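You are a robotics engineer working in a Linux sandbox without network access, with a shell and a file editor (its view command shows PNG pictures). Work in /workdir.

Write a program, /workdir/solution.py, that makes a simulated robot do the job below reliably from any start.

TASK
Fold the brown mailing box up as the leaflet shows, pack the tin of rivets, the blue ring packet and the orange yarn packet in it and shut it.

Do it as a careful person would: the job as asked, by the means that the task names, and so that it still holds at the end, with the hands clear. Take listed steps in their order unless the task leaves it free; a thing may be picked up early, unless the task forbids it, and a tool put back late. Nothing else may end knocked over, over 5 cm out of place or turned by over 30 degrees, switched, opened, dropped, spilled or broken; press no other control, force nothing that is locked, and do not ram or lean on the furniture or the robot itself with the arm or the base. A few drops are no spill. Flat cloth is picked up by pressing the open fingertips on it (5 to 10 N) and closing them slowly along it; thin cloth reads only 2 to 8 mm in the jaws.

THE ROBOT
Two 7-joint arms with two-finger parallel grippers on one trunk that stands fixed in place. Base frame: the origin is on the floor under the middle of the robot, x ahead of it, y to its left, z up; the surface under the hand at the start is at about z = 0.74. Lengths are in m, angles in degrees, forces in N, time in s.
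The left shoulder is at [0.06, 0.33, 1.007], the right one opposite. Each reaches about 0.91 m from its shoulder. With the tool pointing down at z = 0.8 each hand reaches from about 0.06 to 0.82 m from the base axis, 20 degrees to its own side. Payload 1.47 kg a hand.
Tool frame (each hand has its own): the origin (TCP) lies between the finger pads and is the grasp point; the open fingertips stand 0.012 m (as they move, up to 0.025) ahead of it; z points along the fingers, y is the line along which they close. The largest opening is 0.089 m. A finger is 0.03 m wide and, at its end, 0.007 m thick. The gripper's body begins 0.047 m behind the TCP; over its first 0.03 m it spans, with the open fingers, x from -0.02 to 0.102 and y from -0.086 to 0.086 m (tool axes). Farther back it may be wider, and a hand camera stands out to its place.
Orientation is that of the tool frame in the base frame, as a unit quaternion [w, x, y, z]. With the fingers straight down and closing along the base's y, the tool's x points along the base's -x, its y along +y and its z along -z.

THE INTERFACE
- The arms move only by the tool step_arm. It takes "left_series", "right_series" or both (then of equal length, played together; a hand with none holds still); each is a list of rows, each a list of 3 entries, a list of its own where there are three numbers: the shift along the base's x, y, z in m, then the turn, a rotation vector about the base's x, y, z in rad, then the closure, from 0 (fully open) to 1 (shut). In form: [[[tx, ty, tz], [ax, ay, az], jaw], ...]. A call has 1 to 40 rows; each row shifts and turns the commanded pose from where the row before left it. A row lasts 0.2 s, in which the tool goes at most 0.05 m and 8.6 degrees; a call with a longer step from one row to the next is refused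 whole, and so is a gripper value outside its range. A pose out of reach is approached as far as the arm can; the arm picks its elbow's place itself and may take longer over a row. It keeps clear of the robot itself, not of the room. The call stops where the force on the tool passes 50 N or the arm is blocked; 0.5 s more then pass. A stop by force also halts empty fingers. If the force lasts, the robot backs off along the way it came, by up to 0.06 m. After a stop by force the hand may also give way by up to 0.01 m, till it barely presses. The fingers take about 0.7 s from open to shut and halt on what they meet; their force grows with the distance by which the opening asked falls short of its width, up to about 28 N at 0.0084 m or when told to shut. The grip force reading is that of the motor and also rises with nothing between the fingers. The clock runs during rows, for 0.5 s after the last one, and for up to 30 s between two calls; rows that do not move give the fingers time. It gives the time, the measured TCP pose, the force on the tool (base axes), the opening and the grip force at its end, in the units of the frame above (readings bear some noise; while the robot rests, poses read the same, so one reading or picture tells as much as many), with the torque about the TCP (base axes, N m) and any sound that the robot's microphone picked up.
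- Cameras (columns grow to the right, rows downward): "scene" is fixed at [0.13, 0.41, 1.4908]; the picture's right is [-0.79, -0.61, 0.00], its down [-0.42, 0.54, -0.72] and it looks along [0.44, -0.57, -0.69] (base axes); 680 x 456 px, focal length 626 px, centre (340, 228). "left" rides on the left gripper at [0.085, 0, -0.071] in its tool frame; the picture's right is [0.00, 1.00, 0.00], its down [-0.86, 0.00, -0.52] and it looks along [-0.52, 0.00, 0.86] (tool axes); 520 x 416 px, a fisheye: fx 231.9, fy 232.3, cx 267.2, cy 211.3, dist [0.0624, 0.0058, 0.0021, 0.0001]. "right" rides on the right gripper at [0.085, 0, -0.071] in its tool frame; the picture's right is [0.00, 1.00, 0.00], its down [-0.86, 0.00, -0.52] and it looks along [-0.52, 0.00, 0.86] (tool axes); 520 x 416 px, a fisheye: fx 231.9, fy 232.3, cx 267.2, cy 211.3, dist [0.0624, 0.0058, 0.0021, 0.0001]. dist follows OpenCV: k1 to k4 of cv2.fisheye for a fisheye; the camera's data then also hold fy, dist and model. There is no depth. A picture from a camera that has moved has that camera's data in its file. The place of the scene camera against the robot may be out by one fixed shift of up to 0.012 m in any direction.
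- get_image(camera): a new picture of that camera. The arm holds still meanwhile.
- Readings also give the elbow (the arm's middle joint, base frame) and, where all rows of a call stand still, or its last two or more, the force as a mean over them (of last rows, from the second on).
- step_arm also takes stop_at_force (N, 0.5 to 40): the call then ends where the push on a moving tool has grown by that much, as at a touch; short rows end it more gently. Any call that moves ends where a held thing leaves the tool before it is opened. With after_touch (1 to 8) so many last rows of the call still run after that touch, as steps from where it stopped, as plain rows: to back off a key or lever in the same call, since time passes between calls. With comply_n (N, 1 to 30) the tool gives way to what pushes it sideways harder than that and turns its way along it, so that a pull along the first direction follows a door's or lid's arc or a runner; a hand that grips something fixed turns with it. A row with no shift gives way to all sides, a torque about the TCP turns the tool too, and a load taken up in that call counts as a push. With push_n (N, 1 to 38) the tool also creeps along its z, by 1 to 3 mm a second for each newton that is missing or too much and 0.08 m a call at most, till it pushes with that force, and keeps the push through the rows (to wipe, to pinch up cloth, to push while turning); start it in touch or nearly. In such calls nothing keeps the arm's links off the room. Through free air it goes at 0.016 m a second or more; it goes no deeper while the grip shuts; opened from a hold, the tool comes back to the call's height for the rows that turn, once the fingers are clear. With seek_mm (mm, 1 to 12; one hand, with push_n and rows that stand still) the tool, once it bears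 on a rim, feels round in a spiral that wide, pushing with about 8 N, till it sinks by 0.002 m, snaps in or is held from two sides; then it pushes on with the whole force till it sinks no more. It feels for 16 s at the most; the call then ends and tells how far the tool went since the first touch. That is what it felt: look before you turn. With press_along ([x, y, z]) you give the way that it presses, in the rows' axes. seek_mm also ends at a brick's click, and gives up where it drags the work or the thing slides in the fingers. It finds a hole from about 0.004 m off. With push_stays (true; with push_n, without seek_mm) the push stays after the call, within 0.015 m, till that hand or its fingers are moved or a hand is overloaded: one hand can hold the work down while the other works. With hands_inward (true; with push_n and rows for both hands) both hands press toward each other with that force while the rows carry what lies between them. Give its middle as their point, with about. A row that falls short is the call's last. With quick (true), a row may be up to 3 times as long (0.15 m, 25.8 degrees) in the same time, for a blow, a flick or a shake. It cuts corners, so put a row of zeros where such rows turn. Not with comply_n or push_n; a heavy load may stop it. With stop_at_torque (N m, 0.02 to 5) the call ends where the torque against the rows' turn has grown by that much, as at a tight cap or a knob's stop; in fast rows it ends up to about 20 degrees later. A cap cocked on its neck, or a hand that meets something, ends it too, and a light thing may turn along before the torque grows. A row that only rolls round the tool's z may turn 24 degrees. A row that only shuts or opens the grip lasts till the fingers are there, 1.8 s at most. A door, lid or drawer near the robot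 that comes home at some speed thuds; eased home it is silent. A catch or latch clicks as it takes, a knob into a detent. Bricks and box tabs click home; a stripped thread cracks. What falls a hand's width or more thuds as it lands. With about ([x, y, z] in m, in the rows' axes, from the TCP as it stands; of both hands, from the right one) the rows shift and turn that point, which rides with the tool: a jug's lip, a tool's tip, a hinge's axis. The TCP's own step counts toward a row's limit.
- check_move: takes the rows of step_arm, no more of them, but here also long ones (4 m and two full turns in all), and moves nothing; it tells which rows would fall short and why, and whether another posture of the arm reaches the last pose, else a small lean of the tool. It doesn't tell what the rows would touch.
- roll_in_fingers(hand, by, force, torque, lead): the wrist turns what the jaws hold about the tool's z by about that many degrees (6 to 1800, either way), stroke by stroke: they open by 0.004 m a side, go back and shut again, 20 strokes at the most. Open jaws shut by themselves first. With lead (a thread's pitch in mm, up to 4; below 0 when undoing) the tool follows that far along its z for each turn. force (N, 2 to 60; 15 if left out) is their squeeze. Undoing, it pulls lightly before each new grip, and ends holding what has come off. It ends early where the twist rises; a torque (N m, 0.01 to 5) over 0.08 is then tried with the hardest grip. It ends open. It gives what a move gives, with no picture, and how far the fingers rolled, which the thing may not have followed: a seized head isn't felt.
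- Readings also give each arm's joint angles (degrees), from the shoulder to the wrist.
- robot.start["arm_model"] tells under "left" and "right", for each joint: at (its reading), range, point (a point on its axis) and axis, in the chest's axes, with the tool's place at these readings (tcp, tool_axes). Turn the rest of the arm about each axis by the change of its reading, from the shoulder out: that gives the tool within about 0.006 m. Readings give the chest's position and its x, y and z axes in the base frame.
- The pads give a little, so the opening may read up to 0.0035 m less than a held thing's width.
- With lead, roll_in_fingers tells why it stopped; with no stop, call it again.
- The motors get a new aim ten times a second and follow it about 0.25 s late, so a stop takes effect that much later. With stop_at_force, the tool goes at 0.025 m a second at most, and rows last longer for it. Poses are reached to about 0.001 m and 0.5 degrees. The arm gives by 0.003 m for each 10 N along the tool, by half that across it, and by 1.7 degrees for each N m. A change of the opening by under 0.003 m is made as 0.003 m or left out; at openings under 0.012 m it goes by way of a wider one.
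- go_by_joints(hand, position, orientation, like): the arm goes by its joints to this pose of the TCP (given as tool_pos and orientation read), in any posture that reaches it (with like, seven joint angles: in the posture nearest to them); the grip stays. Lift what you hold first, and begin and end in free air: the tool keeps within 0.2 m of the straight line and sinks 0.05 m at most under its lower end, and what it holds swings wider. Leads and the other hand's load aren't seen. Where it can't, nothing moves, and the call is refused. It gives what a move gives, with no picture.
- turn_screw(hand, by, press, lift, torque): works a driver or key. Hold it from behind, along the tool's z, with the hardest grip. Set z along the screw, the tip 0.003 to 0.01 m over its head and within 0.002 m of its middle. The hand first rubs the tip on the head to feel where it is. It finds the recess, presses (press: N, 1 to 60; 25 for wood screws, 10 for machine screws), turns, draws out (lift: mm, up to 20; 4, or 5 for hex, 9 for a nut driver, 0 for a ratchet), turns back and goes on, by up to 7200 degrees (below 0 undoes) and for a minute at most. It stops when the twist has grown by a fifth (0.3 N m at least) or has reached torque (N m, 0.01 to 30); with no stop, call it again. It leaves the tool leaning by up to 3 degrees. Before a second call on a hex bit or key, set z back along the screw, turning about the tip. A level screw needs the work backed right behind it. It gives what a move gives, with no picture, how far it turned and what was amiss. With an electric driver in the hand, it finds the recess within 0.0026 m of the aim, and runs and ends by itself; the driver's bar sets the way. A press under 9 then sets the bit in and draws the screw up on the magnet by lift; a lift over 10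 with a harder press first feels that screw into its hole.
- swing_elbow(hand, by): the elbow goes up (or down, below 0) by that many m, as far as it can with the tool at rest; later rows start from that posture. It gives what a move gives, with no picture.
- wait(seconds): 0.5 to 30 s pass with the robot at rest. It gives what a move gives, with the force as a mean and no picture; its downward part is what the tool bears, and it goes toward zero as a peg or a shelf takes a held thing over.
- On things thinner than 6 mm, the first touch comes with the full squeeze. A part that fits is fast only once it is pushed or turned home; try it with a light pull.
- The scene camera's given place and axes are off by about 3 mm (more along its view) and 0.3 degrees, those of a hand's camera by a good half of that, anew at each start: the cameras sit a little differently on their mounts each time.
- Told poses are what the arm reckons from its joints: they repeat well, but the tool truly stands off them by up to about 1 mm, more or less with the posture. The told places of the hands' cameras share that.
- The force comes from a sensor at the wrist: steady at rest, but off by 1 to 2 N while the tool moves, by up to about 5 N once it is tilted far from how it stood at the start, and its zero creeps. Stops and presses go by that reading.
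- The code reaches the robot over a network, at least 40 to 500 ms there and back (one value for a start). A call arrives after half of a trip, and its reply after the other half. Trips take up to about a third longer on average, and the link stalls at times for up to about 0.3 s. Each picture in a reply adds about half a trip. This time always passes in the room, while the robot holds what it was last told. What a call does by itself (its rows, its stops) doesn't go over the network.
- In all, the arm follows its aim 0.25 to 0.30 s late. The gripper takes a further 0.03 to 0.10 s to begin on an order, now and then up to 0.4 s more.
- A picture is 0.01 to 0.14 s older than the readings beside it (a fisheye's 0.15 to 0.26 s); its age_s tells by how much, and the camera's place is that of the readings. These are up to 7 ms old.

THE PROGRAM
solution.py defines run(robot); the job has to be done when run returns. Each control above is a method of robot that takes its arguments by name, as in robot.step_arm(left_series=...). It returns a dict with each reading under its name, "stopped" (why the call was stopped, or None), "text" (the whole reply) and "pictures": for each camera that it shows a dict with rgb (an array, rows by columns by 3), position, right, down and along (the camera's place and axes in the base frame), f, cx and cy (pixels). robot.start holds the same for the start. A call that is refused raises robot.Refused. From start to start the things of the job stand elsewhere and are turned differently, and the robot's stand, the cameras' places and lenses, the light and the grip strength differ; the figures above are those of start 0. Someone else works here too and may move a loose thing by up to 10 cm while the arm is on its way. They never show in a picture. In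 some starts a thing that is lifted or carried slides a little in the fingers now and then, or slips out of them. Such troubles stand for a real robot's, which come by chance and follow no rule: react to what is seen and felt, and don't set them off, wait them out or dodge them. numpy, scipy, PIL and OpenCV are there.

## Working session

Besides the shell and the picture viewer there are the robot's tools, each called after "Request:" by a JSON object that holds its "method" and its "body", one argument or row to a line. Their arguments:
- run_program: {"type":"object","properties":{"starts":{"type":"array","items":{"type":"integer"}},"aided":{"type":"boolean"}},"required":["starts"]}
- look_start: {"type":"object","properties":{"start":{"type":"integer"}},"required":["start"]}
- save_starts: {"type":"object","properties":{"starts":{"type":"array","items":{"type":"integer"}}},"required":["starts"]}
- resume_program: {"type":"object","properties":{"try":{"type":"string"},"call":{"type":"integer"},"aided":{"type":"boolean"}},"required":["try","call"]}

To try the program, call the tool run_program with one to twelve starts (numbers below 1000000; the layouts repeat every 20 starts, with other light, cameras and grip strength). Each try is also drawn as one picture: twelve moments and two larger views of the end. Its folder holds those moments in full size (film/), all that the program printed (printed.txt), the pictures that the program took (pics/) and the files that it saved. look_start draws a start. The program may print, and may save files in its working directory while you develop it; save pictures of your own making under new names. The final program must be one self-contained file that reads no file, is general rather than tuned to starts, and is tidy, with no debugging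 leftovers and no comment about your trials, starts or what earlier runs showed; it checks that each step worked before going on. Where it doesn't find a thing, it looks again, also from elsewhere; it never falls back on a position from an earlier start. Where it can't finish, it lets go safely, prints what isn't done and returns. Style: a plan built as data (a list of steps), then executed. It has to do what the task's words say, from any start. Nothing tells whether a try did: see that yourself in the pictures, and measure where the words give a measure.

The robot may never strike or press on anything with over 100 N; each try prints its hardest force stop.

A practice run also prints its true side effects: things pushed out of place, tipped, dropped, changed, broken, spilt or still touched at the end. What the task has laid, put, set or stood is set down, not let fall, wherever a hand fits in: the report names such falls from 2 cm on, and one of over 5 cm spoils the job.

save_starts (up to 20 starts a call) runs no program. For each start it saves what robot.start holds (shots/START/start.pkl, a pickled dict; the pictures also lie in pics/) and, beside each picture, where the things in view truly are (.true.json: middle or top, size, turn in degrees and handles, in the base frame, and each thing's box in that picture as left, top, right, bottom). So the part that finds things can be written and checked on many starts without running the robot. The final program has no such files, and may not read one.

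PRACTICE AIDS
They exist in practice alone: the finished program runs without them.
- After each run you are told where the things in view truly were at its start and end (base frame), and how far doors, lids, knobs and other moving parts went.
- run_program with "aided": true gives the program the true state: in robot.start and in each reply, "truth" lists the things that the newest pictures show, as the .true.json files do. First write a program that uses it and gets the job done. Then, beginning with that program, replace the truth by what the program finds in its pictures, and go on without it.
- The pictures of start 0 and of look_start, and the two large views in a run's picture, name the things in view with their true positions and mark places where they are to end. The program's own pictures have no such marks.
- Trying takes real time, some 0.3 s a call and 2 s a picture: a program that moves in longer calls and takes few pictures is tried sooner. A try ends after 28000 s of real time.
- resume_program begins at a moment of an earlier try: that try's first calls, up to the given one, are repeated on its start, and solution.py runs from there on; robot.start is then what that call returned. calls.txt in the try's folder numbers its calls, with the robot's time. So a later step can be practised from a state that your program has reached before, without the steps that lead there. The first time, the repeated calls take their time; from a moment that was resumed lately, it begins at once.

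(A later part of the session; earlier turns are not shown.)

```bash
cd /workdir; cat src/a_geometry.py src/c_hands.py
```

```text
import re
from collections import namedtuple
from contextlib import suppress
from functools import lru_cache

import cv2
import numpy as np
from scipy.spatial.transform import Rotation

# Lengths are in mm and angles in degrees. Heights count from the table's top.
TABLE_Z = 740.0
HANDS = ("left", "right")
OTHER = {"left": "right", "right": "left"}
UP = np.array([0.0, 0.0, 1.0])
WIDEST = 88.8

Pose = namedtuple("Pose", "place axes gap")


class Setback(Exception):
    """A step did not go as meant; it may be tried again."""


# ---------------------------------------------------------------- geometry

def vec(*values):
    return np.array(values, float)


def level(azimuth):
    """The level unit vector at this azimuth."""
    return vec(np.cos(np.radians(azimuth)), np.sin(np.radians(azimuth)), 0)


def turn(axis, angle):
    x, y, z = np.asarray(axis, float) / np.linalg.norm(axis)
    k = np.array([[0, -z, y], [z, 0, -x], [-y, x, 0]])
    return np.eye(3) + np.sin(np.radians(angle)) * k + (1 - np.cos(np.radians(angle))) * k @ k


def wrap(angle):
    return (angle + 180) % 360 - 180


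def from_robot(position):
    return np.asarray(position, float) * 1000 - TABLE_Z * UP


def to_robot(point):
    return [float(v) for v in (point + TABLE_Z * UP) / 1000]


def pointing_down(camera, lean=0, toward=0):
    """Tool axes: fingers down, the camera at one azimuth, the hand leaning toward another."""
    return turn(level(toward + 90), lean) @ turn(UP, camera - 180) @ np.diag([-1.0, 1.0, -1.0])


def tip_reach(gap):
    """How far the fingertips stand ahead of the TCP at this opening."""
    return float(np.interp(gap, (0, 22, 44, 58, 75, 89), (24.3, 24.8, 23.3, 21, 17.2, 12.3)))


def hand_balls(pose):
    """The hand and wrist as rows of x, y, z and radius."""
    gap, tip = pose.gap, tip_reach(pose.gap)
    balls = [(0, 0, -72, 27), (0, 0, -165, 42), (0, 0, -200, 44), (0, 0, -240, 48), (0, 0, -280, 55),
             (90, 0, -80, 22), (65, 0, -103, 9), (48, 0, -115, 9)]
    for s in (-1, 1):
        for x in (-10, 0, 10):
            balls += [(x, s * (gap / 2 + 3), tip - 5, 6)]
            balls += [(0.8 * x, s * (gap / 2 + 6), tip - back, 8) for back in (16, 28)]
        link = np.linspace((0, s * (gap / 2 + 9), tip - 42), (0, s * (44 + 0.36 * gap), -47 - 0.24 * gap), 4)
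        balls += [(*point, 13) for point in link]
        balls += [(0, s * 28, -72, 27), (0, s * 22, -100, 33), (0, s * 16, -130, 37)]
    balls = np.array(balls, float)
    return np.column_stack([pose.place + balls[:, :3] @ pose.axes.T, balls[:, 3]])


# ---------------------------------------------------------------- the box
# Its frame lies under the middle of the floor: y points to the lid, x to the near side.

NEAR, BACK, FAR, FRONT = 0, 90, 180, 270
CARD = 3.0


def symmetric(*half):
    return list(half) + [(-x, y) for x, y in half]


def flipped(outline):
    return [(-x, y) for x, y in outline]


SIDE = [(76.5, -73.5), (121.5, -73.5), (121.5, 73.5), (76.5, 73.5)]
FRONT_EAR = [(80, -73.5), (120, -73.5), (120, -113), (110, -131), (80, -131)]
BACK_EAR = [(80, 73.5), (119, 73.5), (119, 106), (109, 126), (80, 126)]
WING = [(71, 128), (73, 128), (85, 135), (100, 152), (109.5, 168), (109.5, 244), (73, 258), (71, 258)]

# name: (the panel it hangs on, the way it lies from its crease, the crease's offset, its flat outline)
PANELS = {
    "floor": (None, 0, 0, symmetric((76.5, -76.5), (76.5, 76.5))),
    "near side": ("floor", NEAR, 76.5, SIDE),
    "far side": ("floor", FAR, 76.5, flipped(SIDE)),
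    "near front ear": ("near side", FRONT, 73.5, FRONT_EAR),
    "far front ear": ("far side", FRONT, 73.5, flipped(FRONT_EAR)),
    "near back ear": ("near side", BACK, 73.5, BACK_EAR),
    "far back ear": ("far side", BACK, 73.5, flipped(BACK_EAR)),
    "front wall": ("floor", FRONT, 76.5, symmetric((77, -76.5), (77, -121.5))),
    "wall top": ("front wall", FRONT, 121.5, symmetric((74, -121.5), (74, -128))),
    "inner wall": ("wall top", FRONT, 128, symmetric((73.5, -128), (71, -171), (60, -173))),
    "back wall": ("floor", BACK, 76.5, symmetric((77, 76.5), (77, 122))),
    "lid": ("back wall", BACK, 122, symmetric((73, 122), (73, 265.5))),
    "near wing": ("lid", NEAR, 71, WING),
    "far wing": ("lid", FAR, 71, flipped(WING)),
    "flap": ("lid", BACK, 264, symmetric((67, 264), (56.5, 302))),
}
SLABS = {name: np.array([(x, y, z) for x, y in panel[3] for z in (0, CARD)], float)
         for name, panel in PANELS.items()}


@lru_cache(maxsize=4096)
def crease(way, offset, angle):
    """The rigid motion that folds a panel up about its crease."""
    motion = np.eye(4)
    hinge = level(way) * offset + UP * CARD / 2
    motion[:3, :3] = turn(level(way - 90), angle)
    motion[:3, 3] = hinge - motion[:3, :3] @ hinge
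    return motion


def tipped(point, tilt):
    """Where a point of the tray is when the tray is tipped up about the back wall's crease."""
    return (crease(BACK, 76.5, -tilt) @ np.append(point, 1))[:3]


class Box(dict):
    """The box's place (x, y, yaw), the tray's tilt and the angle of each crease."""

    def __missing__(self, key):
        return 0.0

    def but(self, changes):
        return Box({**self, **changes})

    def moved(self, shift, twist):
        return self.but({"x": self["x"] + shift[0], "y": self["y"] + shift[1], "yaw": self["yaw"] + twist})

    @property
    def axes(self):
        return turn(UP, self["yaw"])

    @property
    def origin(self):
        return vec(self["x"], self["y"], 0)

    def world(self, point):
        return self.origin + np.asarray(point, float) @ self.axes.T

    def local(self, point):
        return (point - self.origin) @ self.axes

    def tip(self, point, axes, gap=0.0, offset=(0, 0)):
        """The pose that brings the fingers' end to a point of the box, the tool's axes being these."""
        axes = self.axes @ axes
        return Pose(self.world(point) - axes @ vec(*offset, tip_reach(gap)), axes, gap)

    def pad(self, point, axes, gap, way):
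        """Likewise for the end of the pad that stands this way from the other."""
        return self.tip(point, axes, gap, (0, np.sign(axes[:, 1] @ level(way)) * gap / 2))

    def heel(self, point, axes):
        """Likewise for the corner of the shut fingers that points away from the camera."""
        return self.tip(point, axes, 0.0, (-15, 0))

    def slabs(self):
        """The corners of every panel, in the world."""
        root = np.eye(4)
        root[:3, :3], root[:3, 3] = self.axes, self.origin
        frames = {None: root @ crease(BACK, 76.5, -self["tilt"])}
        corners = []
        for name, (parent, way, offset, _) in PANELS.items():
            angle = self[name] + (self["tilt"] if name == "back wall" else 0)
            frames[name] = frames[parent] @ crease(way, offset, angle)
            corners.append(SLABS[name] @ frames[name][:3, :3].T + frames[name][:3, 3])
        return corners



# ---------------------------------------------------------------- the arms

CLEAR_HEIGHT = 215


class Arm:
    """One arm's joints, to pick a posture with the elbow up and the wrist unflipped."""

    def __init__(self, hand, start):
        model, chest = start["arm_model"][hand], from_robot(start["chest position"])
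        self.side = 1 if hand == "right" else -1
        self.at, self.range, self.axes = (np.array(model[key]) for key in ("at", "range", "axis"))
        self.points = chest + 1000 * np.array(model["point"])
        self.tcp = chest + 1000 * np.array(model["tcp"])
        self.tool = Rotation.from_matrix(np.array(model["tool_axes"]).T).as_matrix()

    def forward(self, angles):
        """The tool's place and axes, and each joint's point and axis."""
        spin, shift, points, axes = np.eye(3), np.zeros(3), [], []
        for point, axis, change in zip(self.points, self.axes, angles - self.at):
            points.append(spin @ point + shift)
            axes.append(spin @ axis)
            spin = spin @ turn(axis, change)
            shift = points[-1] - spin @ point
        return spin @ self.tcp + shift, spin @ self.tool, np.array(points), np.array(axes)

    def solve(self, pose, angles):
        """Joint angles for a pose, found from these, and by how much they miss it."""
        for _ in range(60):
            place, tool, points, axes = self.forward(angles)
            miss = np.r_[pose.place - place, 300 * Rotation.from_matrix(pose.axes @ tool.T).as_rotvec()]
            if np.linalg.norm(miss) < 0.2:
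                break
            slope = np.vstack([np.cross(axes, place - points).T, 300 * axes.T])
            change = np.degrees(slope.T @ np.linalg.solve(slope @ slope.T + 100 * np.eye(6), miss))
            angles = np.clip(angles + change * min(1, 15 / np.abs(change).max()), *self.range.T)
        return angles, np.linalg.norm(miss)

    def posture(self, pose):
        swing = self.side * self.span(pose.place - 250 * pose.axes[:, 2])[1]
        found = [self.solve(pose, vec(swing, 10, 0, 90, 0, 80, roll)) for roll in (-120, 0, 120)]
        return min(found, key=lambda f: 100 * f[1] + np.abs(f[0]) @ vec(0, 0, 1, 0, 0.5, 0, 0.2))[0]

    def span(self, point):
        """A point's level distance from the shoulder, and its azimuth."""
        x, y, _ = point - self.points[0]
        return np.hypot(x, y), np.degrees(np.arctan2(y, x))

    def reaching(self, points):
        """Tool axes for these points of the table: the camera away from the shoulder, leaning back if it is far."""
        distance, away = max(map(self.span, points))
        return pointing_down(away, np.clip((distance - 620) / 7, 0, 35), away + 180)

    def overhead(self, pose):
        """A pose raised to a clear height, and drawn toward the shoulder if it would stretch the arm there."""
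        pose = raised(pose)
        while self.span(pose.place)[0] > 550 and self.posture(pose)[3] < 40:
            pose = moved(pose, -15 * level(self.span(pose.place)[1]))
        return pose


def relative(start, end):
    """The shift and the rotation vector from one pose to another."""
    return end.place - start.place, Rotation.from_matrix(end.axes @ start.axes.T).as_rotvec()


def moved(pose, shift):
    return pose._replace(place=pose.place + shift)


def raised(pose, height=CLEAR_HEIGHT):
    return moved(pose, UP * max(0, height - pose.place[2]))


def row(start, end):
    shift, spin = relative(start, end)
    return [(shift / 1000).tolist(), spin.tolist(), float(np.clip(1 - end.gap / WIDEST, 0, 1))]


def in_steps(start, stops, step, swing):
    """Stops (each a pose by hand) with as many poses between as keep each row short."""
    frames = []
    for stop in stops:
        moves = {hand: relative(start[hand], stop[hand]) for hand in stop}
        count = int(np.ceil(max(max(np.linalg.norm(shift) / step, np.degrees(np.linalg.norm(spin)) / swing, 1)
                                for shift, spin in moves.values())))
        for share in np.arange(1, count + 1) / count:
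            frames.append({hand: Pose(start[hand].place + share * shift,
                                      Rotation.from_rotvec(share * spin).as_matrix() @ start[hand].axes,
                                      stop[hand].gap) for hand, (shift, spin) in moves.items()})
        start = stop
    return frames


class Hands:
    """Both hands: where they are aimed, and what they feel and see."""

    def __init__(self, robot):
        self.robot, self.reading = robot, robot.start
        self.arms = {hand: Arm(hand, robot.start) for hand in HANDS}
        self.aim = {hand: self.pose(hand) for hand in HANDS}
        self.zero = {hand: np.zeros(3) for hand in HANDS}
        self.mounting = {hand: np.zeros(6) for hand in HANDS}
        self.heard = ""

    def pose(self, hand):
        w, x, y, z = self.reading[f"{hand}_orientation"]
        return Pose(from_robot(self.reading[f"{hand}_tool_pos"]), Rotation.from_quat([x, y, z, w]).as_matrix(),
                    1000 * self.reading[f"{hand}_finger_gap"])

    def force(self, hand):
        return vec(*self.reading[f"{hand}_wrist_force"]) - self.zero[hand]

    def grips(self, hand):
        return self.pose(hand).gap > self.aim[hand].gap + 5

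    def tare(self, hand):
        self.zero[hand] = vec(*self.reading[f"{hand}_wrist_force"])

    def wait(self, seconds):
        self.reading = self.robot.wait(seconds=seconds)

    def shot(self, hand):
        picture = self.robot.get_image(camera=hand)["pictures"][hand]
        return Shot(picture, self.mounting[hand], np.vstack([hand_balls(self.pose(each)) for each in HANDS]))

    def jump(self, hand, pose):
        """Go to a pose in free air by the joints, into a good posture."""
        x, y, z, w = Rotation.from_matrix(pose.axes).as_quat().tolist()
        self.reading = self.robot.go_by_joints(hand=hand, position=to_robot(pose.place), orientation=[w, x, y, z],
                                               like=self.arms[hand].posture(pose).tolist())
        self.aim[hand] = self.pose(hand)._replace(gap=self.aim[hand].gap)

    def move(self, step=45, swing=8, still=0, touch=None, **ways):
        """Take either hand or both through lists of poses. Tells whether a touch of that force ended it."""
        stops = [dict(zip(ways, poses)) for poses in zip(*ways.values())]
        frames = in_steps(self.aim, stops + stops[-1:] * still, step, swing)
        options = {"stop_at_force": touch} if touch else {}
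        while frames:
            batch = frames[:40]
            series = {f"{hand}_series": [row(a[hand], b[hand]) for a, b in zip([self.aim] + batch, batch)]
                      for hand in batch[0]}
            self.reading = self.robot.step_arm(**series, **options)
            self.heard += " ".join(re.findall("heard.*", self.reading["text"]))
            stopped, meant = self.reading["stopped"], {**self.aim, **batch[-1]}
            if not stopped and "out of reach" not in self.reading["text"]:
                self.aim, frames = meant, frames[40:]
                continue
            self.aim = {hand: self.pose(hand)._replace(gap=meant[hand].gap) for hand in HANDS}
            if stopped and "left the tool" in stopped:
                rest = frames[int(re.search(r"row (\d+)", stopped)[1]) - 1:]
                frames = in_steps(self.aim, [{**meant, **frame} for frame in rest], step, swing)
            elif stopped and touch and "limit" not in stopped and "blocked" not in stopped:
                return True
            else:
                raise Setback(stopped or "a pose was out of reach")
        return False

    def go(self, hand, *poses, **options):
        return self.move(**{hand: poses}, **options)

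    def ease(self, hand, pose):
        """Go gently to a pose that should be free, and take the force there as zero."""
        if self.go(hand, pose, touch=6, still=2):
            raise Setback("a hand met something on its way down")
        self.tare(hand)

    def bearing(self, hand, force, give, shift=0.0):
        """The pose, shifted so, at which a hand that gives by so many mm a newton would feel this force."""
        return moved(self.aim[hand], shift + (self.force(hand) - force) * give)

    def above(self, **poses):
        """Rise, and go to high over these poses."""
        for stop in (self.aim, {**self.aim, **poses}):
            self.move(still=1, **{hand: [self.arms[hand].overhead(pose)] for hand, pose in stop.items()})
```

```bash
cd /workdir; cat src/d_job.py src/e_skills.py
```

```text
# ---------------------------------------------------------------- what is known of the table

VIEWPOINTS = [((470, 220), (470, -220)), ((430, 100), (430, -400)), ((560, 320), (560, -100))]


def viewpoint(spot):
    return Box().tip((*spot, 290), pointing_down(0, 12, 180))


class Job:
    """The hands, the box as last seen, and the table."""

    def __init__(self, robot):
        self.hands = Hands(robot)
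        self.box = Box(x=500, y=-200, yaw=180)
        self.shots, self.edge, self.picked_at = [], None, None

    @property
    def middle(self):
        return vec(self.edge + 250, 50, 0)

    def look_from(self, left, right):
        self.hands.above(left=left, right=right)
        self.shots = [self.hands.shot(hand) for hand in HANDS]

    def look_over_box(self, camera=FAR, height=220):
        self.look_from(self.box.tip((10, -140, height), pointing_down(camera)),
                       self.box.tip((10, 120, height), pointing_down(camera)))

    def settle(self, box, creases):
        """Fit a guess at the box to the pictures. Tells whether the fit was good enough to keep."""
        charts = charts_round(box, self.shots, 80, 3.0)
        box = fit(box, charts, (), 9)
        for name in creases:
            box = scan(box, charts, name)
        box = fit(box, charts, creases, 5)
        charts = charts_round(box, self.shots, 20, 1.2)
        box = fit(box, charts, creases, 2)
        if agreement(box, charts) > 0.8:
            self.box = box
        return self.box is box

    def find(self, creases):
        """Search the whole table for the box, from one viewpoint after another."""
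        for spots in VIEWPOINTS:
            self.look_from(*map(viewpoint, spots))
            if self.settle(search(self.box, self.shots, range(0, 360, 5)), creases):
                return
        raise Setback("the box is not to be seen")

    def look(self, creases=()):
        """Measure the box's place and these creases."""
        for _ in range(2):
            self.look_over_box()
            if self.settle(self.box, creases):
                return
            if not self.settle(search(self.box, self.shots, self.box["yaw"] + np.arange(-40, 41, 5)), creases):
                self.find(creases)

    def seek(self, item):
        """Search the table for an item: in the newest pictures, and then from one viewpoint after another."""
        for spots in (None, *VIEWPOINTS):
            if spots:
                self.look_from(*map(viewpoint, spots))
            seen = sight(item, self.shots, self.middle, 420)
            if seen:
                return seen
        raise Setback(f"the {item.name} is not to be seen")


# ---------------------------------------------------------------- working the card

SOFT, FIRM = vec(0.7, 0.7, 0.5), vec(0.35, 0.35, 0.3)
HOLD, PUSH = 26, 15
HOLDING = {"left": pointing_down(FRONT, 22, FRONT), "right": pointing_down(BACK, 22, BACK)}


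def spoke(way, angle):
    """The unit vector along a panel that lay this way and is folded up by this angle."""
    return level(way) * np.cos(np.radians(angle)) + UP * np.sin(np.radians(angle))


def survey(job):
    """Bring the arms into a good posture, and find the blank and the table's edge."""
    hands = job.hands
    for hand, spot in zip(HANDS, VIEWPOINTS[0]):
        hands.go(hand, hands.aim[hand]._replace(place=vec(400, 1.2 * spot[1], 350), gap=0.0))
    for hand in HANDS:
        hands.jump(hand, hands.aim[hand]._replace(axes=pointing_down(0)))
    job.find(())
    job.edge = table_edge(job.shots, job.box["x"] - 60)


def calibrate(job):
    """Learn how the cameras sit on the hands, by seeing the flat blank from several sides."""
    box, views = job.box, []
    for camera in (FRONT, FAR, BACK):
        job.look_over_box(camera)
        views.append(job.shots)
        if not job.settle(box, ()) or np.linalg.norm(job.box.origin - box.origin) > 15:
            raise Setback("the blank has moved")
    for hand, error in mounting_errors(job.box, dict(zip(HANDS, zip(*views)))).items():
        job.hands.mounting[hand] += error
    job.look()


def touch_card(hands, hand, pose):
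    """Lower the shut fingertips toward a pose on the table till they touch the card that lies there."""
    hands.go(hand, moved(pose, 60 * UP), still=2)
    hands.tare(hand)
    if not hands.go(hand, moved(pose, -6 * UP), touch=3) or hands.pose(hand).place[2] > pose.place[2] + 18:
        raise Setback("the card is not where it was seen")


def hold(hands, hand, pose, force):
    """Hold the box down, building the force up bit by bit so that it doesn't slide."""
    touch_card(hands, hand, pose)
    for share in (0.45, 0.8, 1, 1, 1):
        hands.go(hand, hands.bearing(hand, share * force * UP, FIRM), step=3)


def roomy_place(job, inset, margin, y):
    """The box set square near the table's edge, at this y or as far left as the things on the table allow."""
    goal = job.box.but({"x": max(job.edge + inset, 420), "y": 0, "yaw": 180})
    items = filter(None, (sight(item, job.shots, job.middle, 420) for item in ITEMS))
    things = np.vstack([clutter(job.box, job.shots, job.edge) - (0, margin), *(seen.place[:2] - (0, 75) for seen in items)])
    for slab in goal.slabs():
        abreast = things[(things[:, 0] > slab[:, 0].min() - 30) & (things[:, 0] < slab[:, 0].max() + 30)]
        y = min([y, *(abreast[:, 1] - slab[:, 1].max())])
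    return goal.but({"y": y})


def drag(job, goal):
    """Drag the box toward a place with one hand pressed on the floor and one on the lid, if both reach."""
    hands, box = job.hands, job.box
    spots = {"left": vec(0, -15, 0), "right": vec(0, 193, 0)}
    shift, twist = goal.origin - box.origin, wrap(goal["yaw"] - box["yaw"])
    if hands.arms["left"].span(box.world(spots["left"]))[0] > 800:
        spots, twist = {"right": vec(0, 15, 0)}, 0
    share = min(1, 150 / max(np.linalg.norm(goal.world(spot) - box.world(spot)) for spot in spots.values()))
    stages = [box.moved(part * shift, part * twist) for part in np.linspace(0, share, 5)]
    ways = {}
    for hand, spot in spots.items():
        # The fingertips slide ahead of the card by nearly a third of its way.
        slip = 0.3 * (stages[-1].world(spot) - box.world(spot)) @ stages[2].axes
        axes = stages[2].axes.T @ hands.arms[hand].reaching([stage.world(spot) for stage in stages])
        ways[hand] = [stage.tip(spot + part * slip, axes) for stage, part in zip(stages, np.linspace(-0.5, 0.5, 5))]
    hands.above(**{hand: way[0] for hand, way in ways.items()})
    for hand, way in ways.items():
        touch_card(hands, hand, way[0])
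    pressed = {hand: hands.aim[hand].place - 2.5 * UP - way[0].place for hand, way in ways.items()}
    job.box = stages[-1]
    hands.move(step=5, swing=2, **{hand: [moved(pose, pressed[hand]) for pose in way] for hand, way in ways.items()})


def slide(job, inset, margin, y):
    """Bring the box to where both hands can work on it; it goes left last, past what lies there."""
    goal = roomy_place(job, inset, margin, y)
    for _ in range(8):
        across, along, _ = np.abs(goal.origin - job.box.origin)
        twist = abs(wrap(goal["yaw"] - job.box["yaw"]))
        if max(across, along) < 12 and twist < 4:
            return
        waypoint = goal.but({"y": min(max(job.box["y"], -270), goal["y"])})
        with suppress(Setback):
            drag(job, goal if across < 40 and twist < 12 else waypoint)
        job.look()
    raise Setback("the box would not slide to its place")


def bring_near(job, spot, reach, y):
    """Slide the box left if a spot of it is too far from the left shoulder."""
    if job.hands.arms["left"].span(job.box.world((*spot, 0)))[0] > reach:
        slide(job, 115, 18, y)


def lift_edge(job, hand, camera, hinge, way, length, angles):
    """Raise a flat panel a little by the friction of a finger's pad on its edge, while the other hand holds."""
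    hands, holder, heading = job.hands, OTHER[hand], way + job.box["yaw"]

    def at(reach, height):
        return job.box.pad(hinge + level(way) * reach + UP * height, pointing_down(camera, 5, way), 62, way)

    hands.go(hand, at(length + 7, 60))
    hands.ease(hand, at(length + 7, 8))
    hands.go(hand, at(length + 7, -1), at(length - 6, -1), step=7)
    hands.go(holder, hands.bearing(holder, HOLD * UP - 0.6 * PUSH * level(heading), FIRM), step=3)
    for angle in angles:
        height = hands.pose(hand).place[2] - at(0, 0.8).place[2]
        step = length * (spoke(heading, angle) - spoke(heading, np.degrees(np.arcsin(np.clip(height / length, 0, 1)))))
        force = spoke(heading, angle) * PUSH - spoke(heading, angle + 90) * min(220, 15 * angle) / length
        counter = HOLD * UP - 0.75 * (force - force[2] * UP)
        hands.move(step=4, **{hand: [hands.bearing(hand, force, SOFT, step)],
                              holder: [hands.bearing(holder, counter, FIRM)]})
        if hands.force(hand) @ spoke(heading, angle) < 0.35 * PUSH:
            raise Setback("the panel's edge slipped off the finger")
    hands.move(step=6, **{hand: [at(length + 8, 8 + height / 2)], holder: [hands.bearing(holder, 20 * UP, FIRM)]})


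def push_over(job, hand, camera, hinge, way, length, over, pause, gap):
    """Get a fingertip under a panel that is a little raised, and bend it well past where it is to stay."""
    hands, box = job.hands, job.box

    def at(reach, height, lean=17):
        return box.pad(hinge + level(way) * reach + UP * height, pointing_down(camera, lean, way), gap, way)

    def behind(angle):
        point = spoke(0, angle) * (length - 10) + spoke(0, angle - 90) * CARD / 2
        return at(point[0], point[2] + CARD / 2, np.interp(angle, (50, 110), (17, 12)))

    if hands.aim[hand].place[2] > 100:
        hands.go(hand, at(length + 8, 60))
        hands.ease(hand, at(length + 8, 5))
    hands.go(hand, at(length + 8, 5), at(length - 10, 5), step=10)
    hands.go(hand, *map(behind, np.linspace(15, over, 9)), step=7)
    hands.wait(pause)
    hands.go(hand, *map(behind, np.linspace(over, 45, 5)), step=12)
    hands.go(hand, at(length + 8, 110))


def fold_up(job, panel, spot, lean, camera, lift_at, push_at, over, pause, gap=62):
    """Fold up a panel of the floor or the lid with the right hand, while the left holds at a spot."""
    _, way, offset, outline = PANELS[panel]
    length = max(np.array(outline) @ level(way)[:2]) - offset
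    hinge = [level(way) * offset + np.abs(level(way + 90)) * along for along in (lift_at, push_at)]
    hands, holding = job.hands, job.box.tip((*spot, 0), pointing_down(FRONT, lean, FRONT))
    beside = job.box.pad(hinge[0] + level(way) * (length + 8), pointing_down(camera, 5, way), 62, way)
    hands.above(left=holding, right=beside)
    hold(hands, "left", holding, HOLD)
    if job.box[panel] < 13:
        lift_edge(job, "right", camera, hinge[0], way, length, (1, 6, 13, 22, 32, 42))
    push_over(job, "right", camera, hinge[1], way, length, over, pause, gap)


def fold_ears(job, end, over, pause):
    """Bend in the two ears at the front or the back end, while the other hand holds the floor."""
    hands, box = job.hands, job.box
    hand, spot, name = ("left", (0, 25), "front") if end == FRONT else ("right", (0, -18), "back")
    lean = np.clip((hands.arms[hand].span(box.world(110 * level(end)))[0] - 560) / 4, 0, 28)
    holder, axes = OTHER[hand], pointing_down(end, lean, end)
    finger = np.array([(x, y, z) for z, width, depth in ((0, 16, 6), (-7, 9, 12), (-22, 9, 12), (-22, 16, 6))
                       for x in (-width, width) for y in (-depth, depth)]) @ axes.T

    def behind(side, angle, height=18):
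        """The pose at which the fingers just touch the ear of this side, bent by this angle."""
        way = PANELS[side][1]
        up, inward = spoke(way, box[side]), spoke(way, box[side] + 90)
        along, ahead = (turn(np.cross(level(end), inward), angle) @ v for v in (level(end), inward))
        point = level(way) * 76.5 + level(end) * 73.5 + UP * CARD / 2 + 20 * up + 36 * along
        point -= ahead * ((finger @ ahead).max() + CARD / 2)
        return box.tip((*point[:2], max(point[2], height + lean / 6)), axes)

    hands.above(**{hand: behind("far side", -14), holder: box.tip((*spot, 0), HOLDING[holder])})
    hold(hands, holder, box.tip((*spot, 0), HOLDING[holder]), 20)
    for side in ("far side", "near side"):
        hands.go(hand, behind(side, -14, 80), behind(side, -14, 58))
        hands.ease(hand, behind(side, -14))
        hands.go(hand, *(behind(side, angle) for angle in np.linspace(0, over, 12)), step=12, still=1)
        hands.wait(pause)
        hands.go(hand, *(behind(side, angle) for angle in np.linspace(over, 62, 5)), behind(side, 62, 80), step=20)


def raise_front(job):
    """Swing the whole front up by its far edge, which creases the front wall and the wall top."""
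    hands, box = job.hands, job.box

    def at(y, z, lean=10):
        return box.pad((0, y, z), pointing_down(FAR, lean, FRONT), 62, FRONT)

    hands.above(left=at(-178, 0), right=box.tip((0, 25, 0), HOLDING["right"]))
    hold(hands, "right", box.tip((0, 25, 0), HOLDING["right"]), HOLD)
    if 2 * box["front wall"] + box["wall top"] < 13:
        lift_edge(job, "left", FAR, vec(0, -124.5, 0), FRONT, 46.5, (1, 6, 13, 22, 32, 42, 52))
    else:
        hands.go("left", at(-180, 60, 20))
    hands.go("left", at(-180, 5, 20), at(-158, 5, 25), at(-150, 18, 30), step=10)
    hands.go("left", at(-141, 42, 28), at(-121, 64, 18), at(-89.5, 75), at(-70, 76), at(-56, 74), step=7)
    hands.wait(4)
    hands.go("left", at(-90, 82), at(-120, 78), at(-165, 70), at(-165, 120), step=15)


def roll_wall(job):
    """Roll the front over the ears, pinch it till the tabs are at the slots, and press them home."""
    hands, box = job.hands, job.box

    def hook(y, z):
        return box.tip((0, y, z), pointing_down(FRONT, 12, FRONT))

    def claw(y, z, lean, gap):
        return box.pad((-45, y, z), pointing_down(FAR, lean, FRONT), gap, FRONT)

    def on_top(z):
        return box.tip((62, -68, z), pointing_down(BACK, 10, 75))

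    def on_ears(z):
        return box.tip((0, 75, z), pointing_down(BACK), WIDEST)

    # Pressing on the back ears keeps both sides upright.
    hands.above(left=hook(-165, 0), right=on_ears(0))
    hands.move(left=[hook(-165, 110)], right=[on_ears(70)])
    hands.ease("right", on_ears(58))
    hands.go("right", on_ears(46), on_ears(26), step=3, still=2)
    if hands.force("right")[2] < 4:
        raise Setback("the back ears are not under the fingers")
    for _ in range(3):
        hands.go("right", hands.bearing("right", 19 * UP, FIRM * UP), step=3)
    hands.go("left", hook(-165, 50))
    hands.go("left", hook(-138, 58), hook(-110, 68), hook(-80, 66), hook(-58, 57), hook(-42, 49), hook(-25, 44),
             hook(-21, 36), hook(-25, 28), hook(-32, 20), hook(-39, 15), step=6, still=1)
    hands.wait(4)
    hands.go("left", hook(-28, 26), hook(-22, 40), hook(-30, 58), hook(-55, 76), hook(-75, 90), hook(-110, 110), step=10)
    hands.heard = ""
    hands.go("left", claw(-122, 95, 25, 86), claw(-122, 34, 25, 86))
    for stage in ((-100, 37, 25, 78), (-80, 38, 25, 62), (-79.5, 34, 20, 50), (-79.5, 24, 15, 46),
                  (-79.5, 16, 10, 37), (-79.5, 11, 5, 26), (-79, 9, 0, 18), (-78.5, 9, 0, 10)):
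        hands.go("left", claw(*stage), step=6, swing=3, still=2)
    hands.go("left", hands.aim["left"]._replace(gap=0.0), still=4)
    if not 6 < hands.pose("left").gap < 12:
        raise Setback("the inner wall did not come up to the slots")

    # The right hand presses on the fold while the pinch is worked down, till the tabs are in.
    hands.go("right", on_ears(100), moved(on_top(100), box.axes @ vec(25, 60, 0)), on_top(68), step=25, still=2)
    hands.ease("right", on_top(58))
    hands.go("right", on_top(45), step=3)
    for _ in range(2):
        hands.go("right", hands.bearing("right", 24 * UP, FIRM * UP), step=3)
    for _ in range(3):
        hands.go("left", hands.bearing("left", 22 * UP, FIRM * UP), step=3)
    pinch = hands.aim["left"]
    for twist in (5, -5, 5, -5, 0):
        hands.go("left", pinch._replace(axes=turn(pinch.axes[:, 1], twist) @ pinch.axes), swing=3)
    hands.go("left", hands.pose("left")._replace(gap=0.0), step=5)
    hands.go("left", hands.aim["left"]._replace(gap=80.0), still=4)
    hands.go("right", hands.bearing("right", 32 * UP, FIRM * UP), step=2, still=1)
    hands.go("right", hands.bearing("right", 32 * UP, FIRM * UP), step=2, still=1)
    hands.go("right", on_top(100), step=20)
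    hands.go("left", moved(hands.aim["left"], 70 * UP), step=20)
    if "click" not in hands.heard:
        raise Setback("the tabs did not click into their slots")


def crease_back_wall(job):
    """Hold the lid flat and tip the tray up on end, which creases the back wall."""
    hands, box = job.hands, job.box

    def at(y, tilt):
        return box.heel(tipped((0, y, 22), tilt), pointing_down(FRONT, np.interp(tilt, (40, 92), (20, 5)), FRONT))

    hands.above(left=at(-88, 0), right=box.tip((0, 150, 0), HOLDING["right"]))
    hold(hands, "right", box.tip((0, 150, 0), HOLDING["right"]), 22)
    hands.go("left", raised(at(-88, 0), 90))
    hands.ease("left", at(-88, 0))
    hands.go("left", at(-68, 0), step=10, still=1)
    hands.go("left", *(at(-68 - tilt / 45, tilt) for tilt in (10, 25, 40, 55, 70, 82, 92)), step=10)
    hands.wait(8)
    hands.go("left", *(at(-70, tilt) for tilt in (80, 65, 50, 40)), at(-110, 40), step=20)


def lower_tray(job):
    """Press the tipped tray down, so that the lid rises instead."""
    hands, box = job.hands, job.box

    def at(z, tilt):
        return box.tip(tipped((0, -73, z), tilt), pointing_down(FRONT, 10, FRONT))

    hands.above(left=at(75, box["tilt"]), right=box.tip((0, 260, 0), pointing_down(FAR)))
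    hands.go("left", at(75, box["tilt"]), *(at(47, tilt) for tilt in np.linspace(box["tilt"], 0, 5)), step=15, still=1)


def on_lid(angle, along):
    """A point on the lid's outer face; the back wall and then the lid take the angle between them."""
    wall = min(angle, 90)
    return vec(0, 76.5, CARD / 2) + 45.5 * spoke(BACK, wall) + along * spoke(BACK, angle) + spoke(BACK, angle - 90) * CARD / 2


def shut_lid(job):
    """Swing the lid over with the right hand, while the left tucks its flap in behind the front wall."""
    hands, box = job.hands, job.box
    start = box["back wall"] + box["lid"]

    def pushing(angle, along, lean):
        axes = pointing_down(BACK, lean, BACK)
        if angle < 90 - lean:
            return box.heel(on_lid(angle, 142) + axes[:, 2] * (142 - along), axes)
        return box.heel(on_lid(angle, along), axes)

    def front(y, z):
        return box.heel((0, y, z), pointing_down(FRONT, 25, FRONT))

    def tucking(angle, bend, along):
        hinge = on_lid(angle, 142) + spoke(BACK, angle + 90) * CARD / 2
        return front(*(hinge + along * spoke(BACK, angle + bend) + spoke(BACK, angle + bend - 90) * CARD / 2)[1:])

    behind = moved(pushing(start, 124, 20), box.axes @ vec(0, 30, 0))
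    hands.above(left=front(-88, 0), right=behind)
    hands.go("left", front(-88, 60))
    hands.ease("left", front(-88, 25))
    hands.go("left", front(-78, 25))
    hands.ease("right", behind)
    stages = [(angle, 124, 20) for angle in np.linspace(start, max(start, 90), 5)]
    stages += [stage for stage in ((105, 105, 20), (120, 85, 20), (130, 70, 20), (140, 58, 20), (150, 48, 15),
                                   (158, 45, 10)) if stage[0] > start]
    hands.go("right", *(pushing(*stage) for stage in stages), step=12, still=1)
    hands.go("left", front(-100, 30), front(-105, 72), tucking(158, 55, 26), tucking(158, 80, 25),
             tucking(158, 104, 24), step=12, still=1)
    for angle in (163, 168):
        hands.move(left=[tucking(angle, 104, 22)], right=[pushing(angle, 45, 5)], step=5, still=1)
    hands.go("left", front(-90, 65), front(-90, 100))
    hands.go("right", pushing(175, 45, 5), pushing(180, 45, 0), pushing(183, 45, 0), step=3, still=2)


# ---------------------------------------------------------------- packing

GRIP_HEIGHT, CARRY_HEIGHT, OVER_WALL = 8, 32, 61


def grip_on(arm, item, seen, height):
    """The open hand's pose over an item, with its camera to the left, clear of the leaflet."""
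    quarters = np.round(wrap(min(65, arm.span(seen.place)[1] + 105) - seen.yaw) / 90)
    width = item.size[1 - int(quarters) % 2]
    pose = Box().tip(seen.place + height * UP, pointing_down(seen.yaw + 90 * quarters), width)
    return pose._replace(gap=width + 22.0)


def check_grip(hands, item):
    if not min(item.size) - 7 < hands.pose("left").gap < max(item.size) + 3:
        raise Setback(f"the {item.name} is not between the fingers")


def pick_up(job, item, seen):
    """Come down on an item, looking again on the way, and grip it."""
    hands, arm, height = job.hands, job.hands.arms["left"], 130
    hands.above(left=grip_on(arm, item, seen, height), right=job.box.tip((0, 250, 0), pointing_down(FAR)))
    for _ in range(6):
        hands.go("left", grip_on(arm, item, seen, height), still=2)
        before, seen = seen, sight(item, [hands.shot("left")], seen.place, 140)
        if not seen:
            raise Setback(f"the {item.name} is no longer where it was seen")
        shift = np.linalg.norm(seen.place - before.place)
        if height < 130 and shift < 8:
            break
        height = 62 if shift < 30 else 130
    hands.go("left", grip_on(arm, item, seen, height), still=1)
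    hands.ease("left", grip_on(arm, item, seen, GRIP_HEIGHT))
    hands.go("left", hands.aim["left"]._replace(gap=0.0), still=4)
    check_grip(hands, item)
    job.picked_at = hands.aim["left"]


def set_down(job, pose):
    """Lower what the left hand holds till it rests, let go and rise."""
    hands, job.picked_at = job.hands, None
    hands.tare("left")
    hands.go("left", moved(pose, -5 * UP), touch=3)
    hands.go("left", hands.aim["left"]._replace(gap=hands.pose("left").gap + 11), still=3)
    hands.go("left", moved(hands.aim["left"], 90 * UP), step=20)


def lies_inside(box, item, seen):
    """Whether an item lies in the box, clear of where the wings and the flap come down."""
    x, y, _ = box.local(seen.place)
    return abs(x) < 70 - min(item.size) / 2 and min(item.size) / 2 - 62 < y < 60


def pack(job, item, spot, camera):
    """Carry an item low over the table and the front wall, and set it down at its spot in the box."""
    hands, box = job.hands, job.box
    seen = job.seek(item)
    if not lies_inside(box, item, seen):
        pick_up(job, item, seen)
        width = hands.pose("left").gap

        def at(y, height):
            return box.tip((spot[0], y, height), pointing_down(camera), width)._replace(gap=0.0)

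        for pose in (moved(job.picked_at, (CARRY_HEIGHT - GRIP_HEIGHT) * UP), at(-135, CARRY_HEIGHT),
                     at(-122, OVER_WALL), at(spot[1], OVER_WALL)):
            hands.go("left", pose, step=25, still=1)
            check_grip(hands, item)
        set_down(job, at(spot[1], CARD + GRIP_HEIGHT - BOARD))
        job.look()
    if not lies_inside(job.box, item, job.seek(item)):
        raise Setback(f"the {item.name} does not lie in the box")


def let_go(job):
    """Put a held item back where it was taken from, and free the hands of anything else."""
    hands = job.hands
    if job.picked_at and hands.grips("left"):
        hands.go("left", raised(hands.aim["left"], 90), raised(job.picked_at, 90), still=1)
        set_down(job, job.picked_at)
    job.picked_at = None
    for hand in filter(hands.grips, HANDS):
        hands.go(hand, hands.aim[hand]._replace(gap=hands.pose(hand).gap + 20), still=3)
    hands.above()
```

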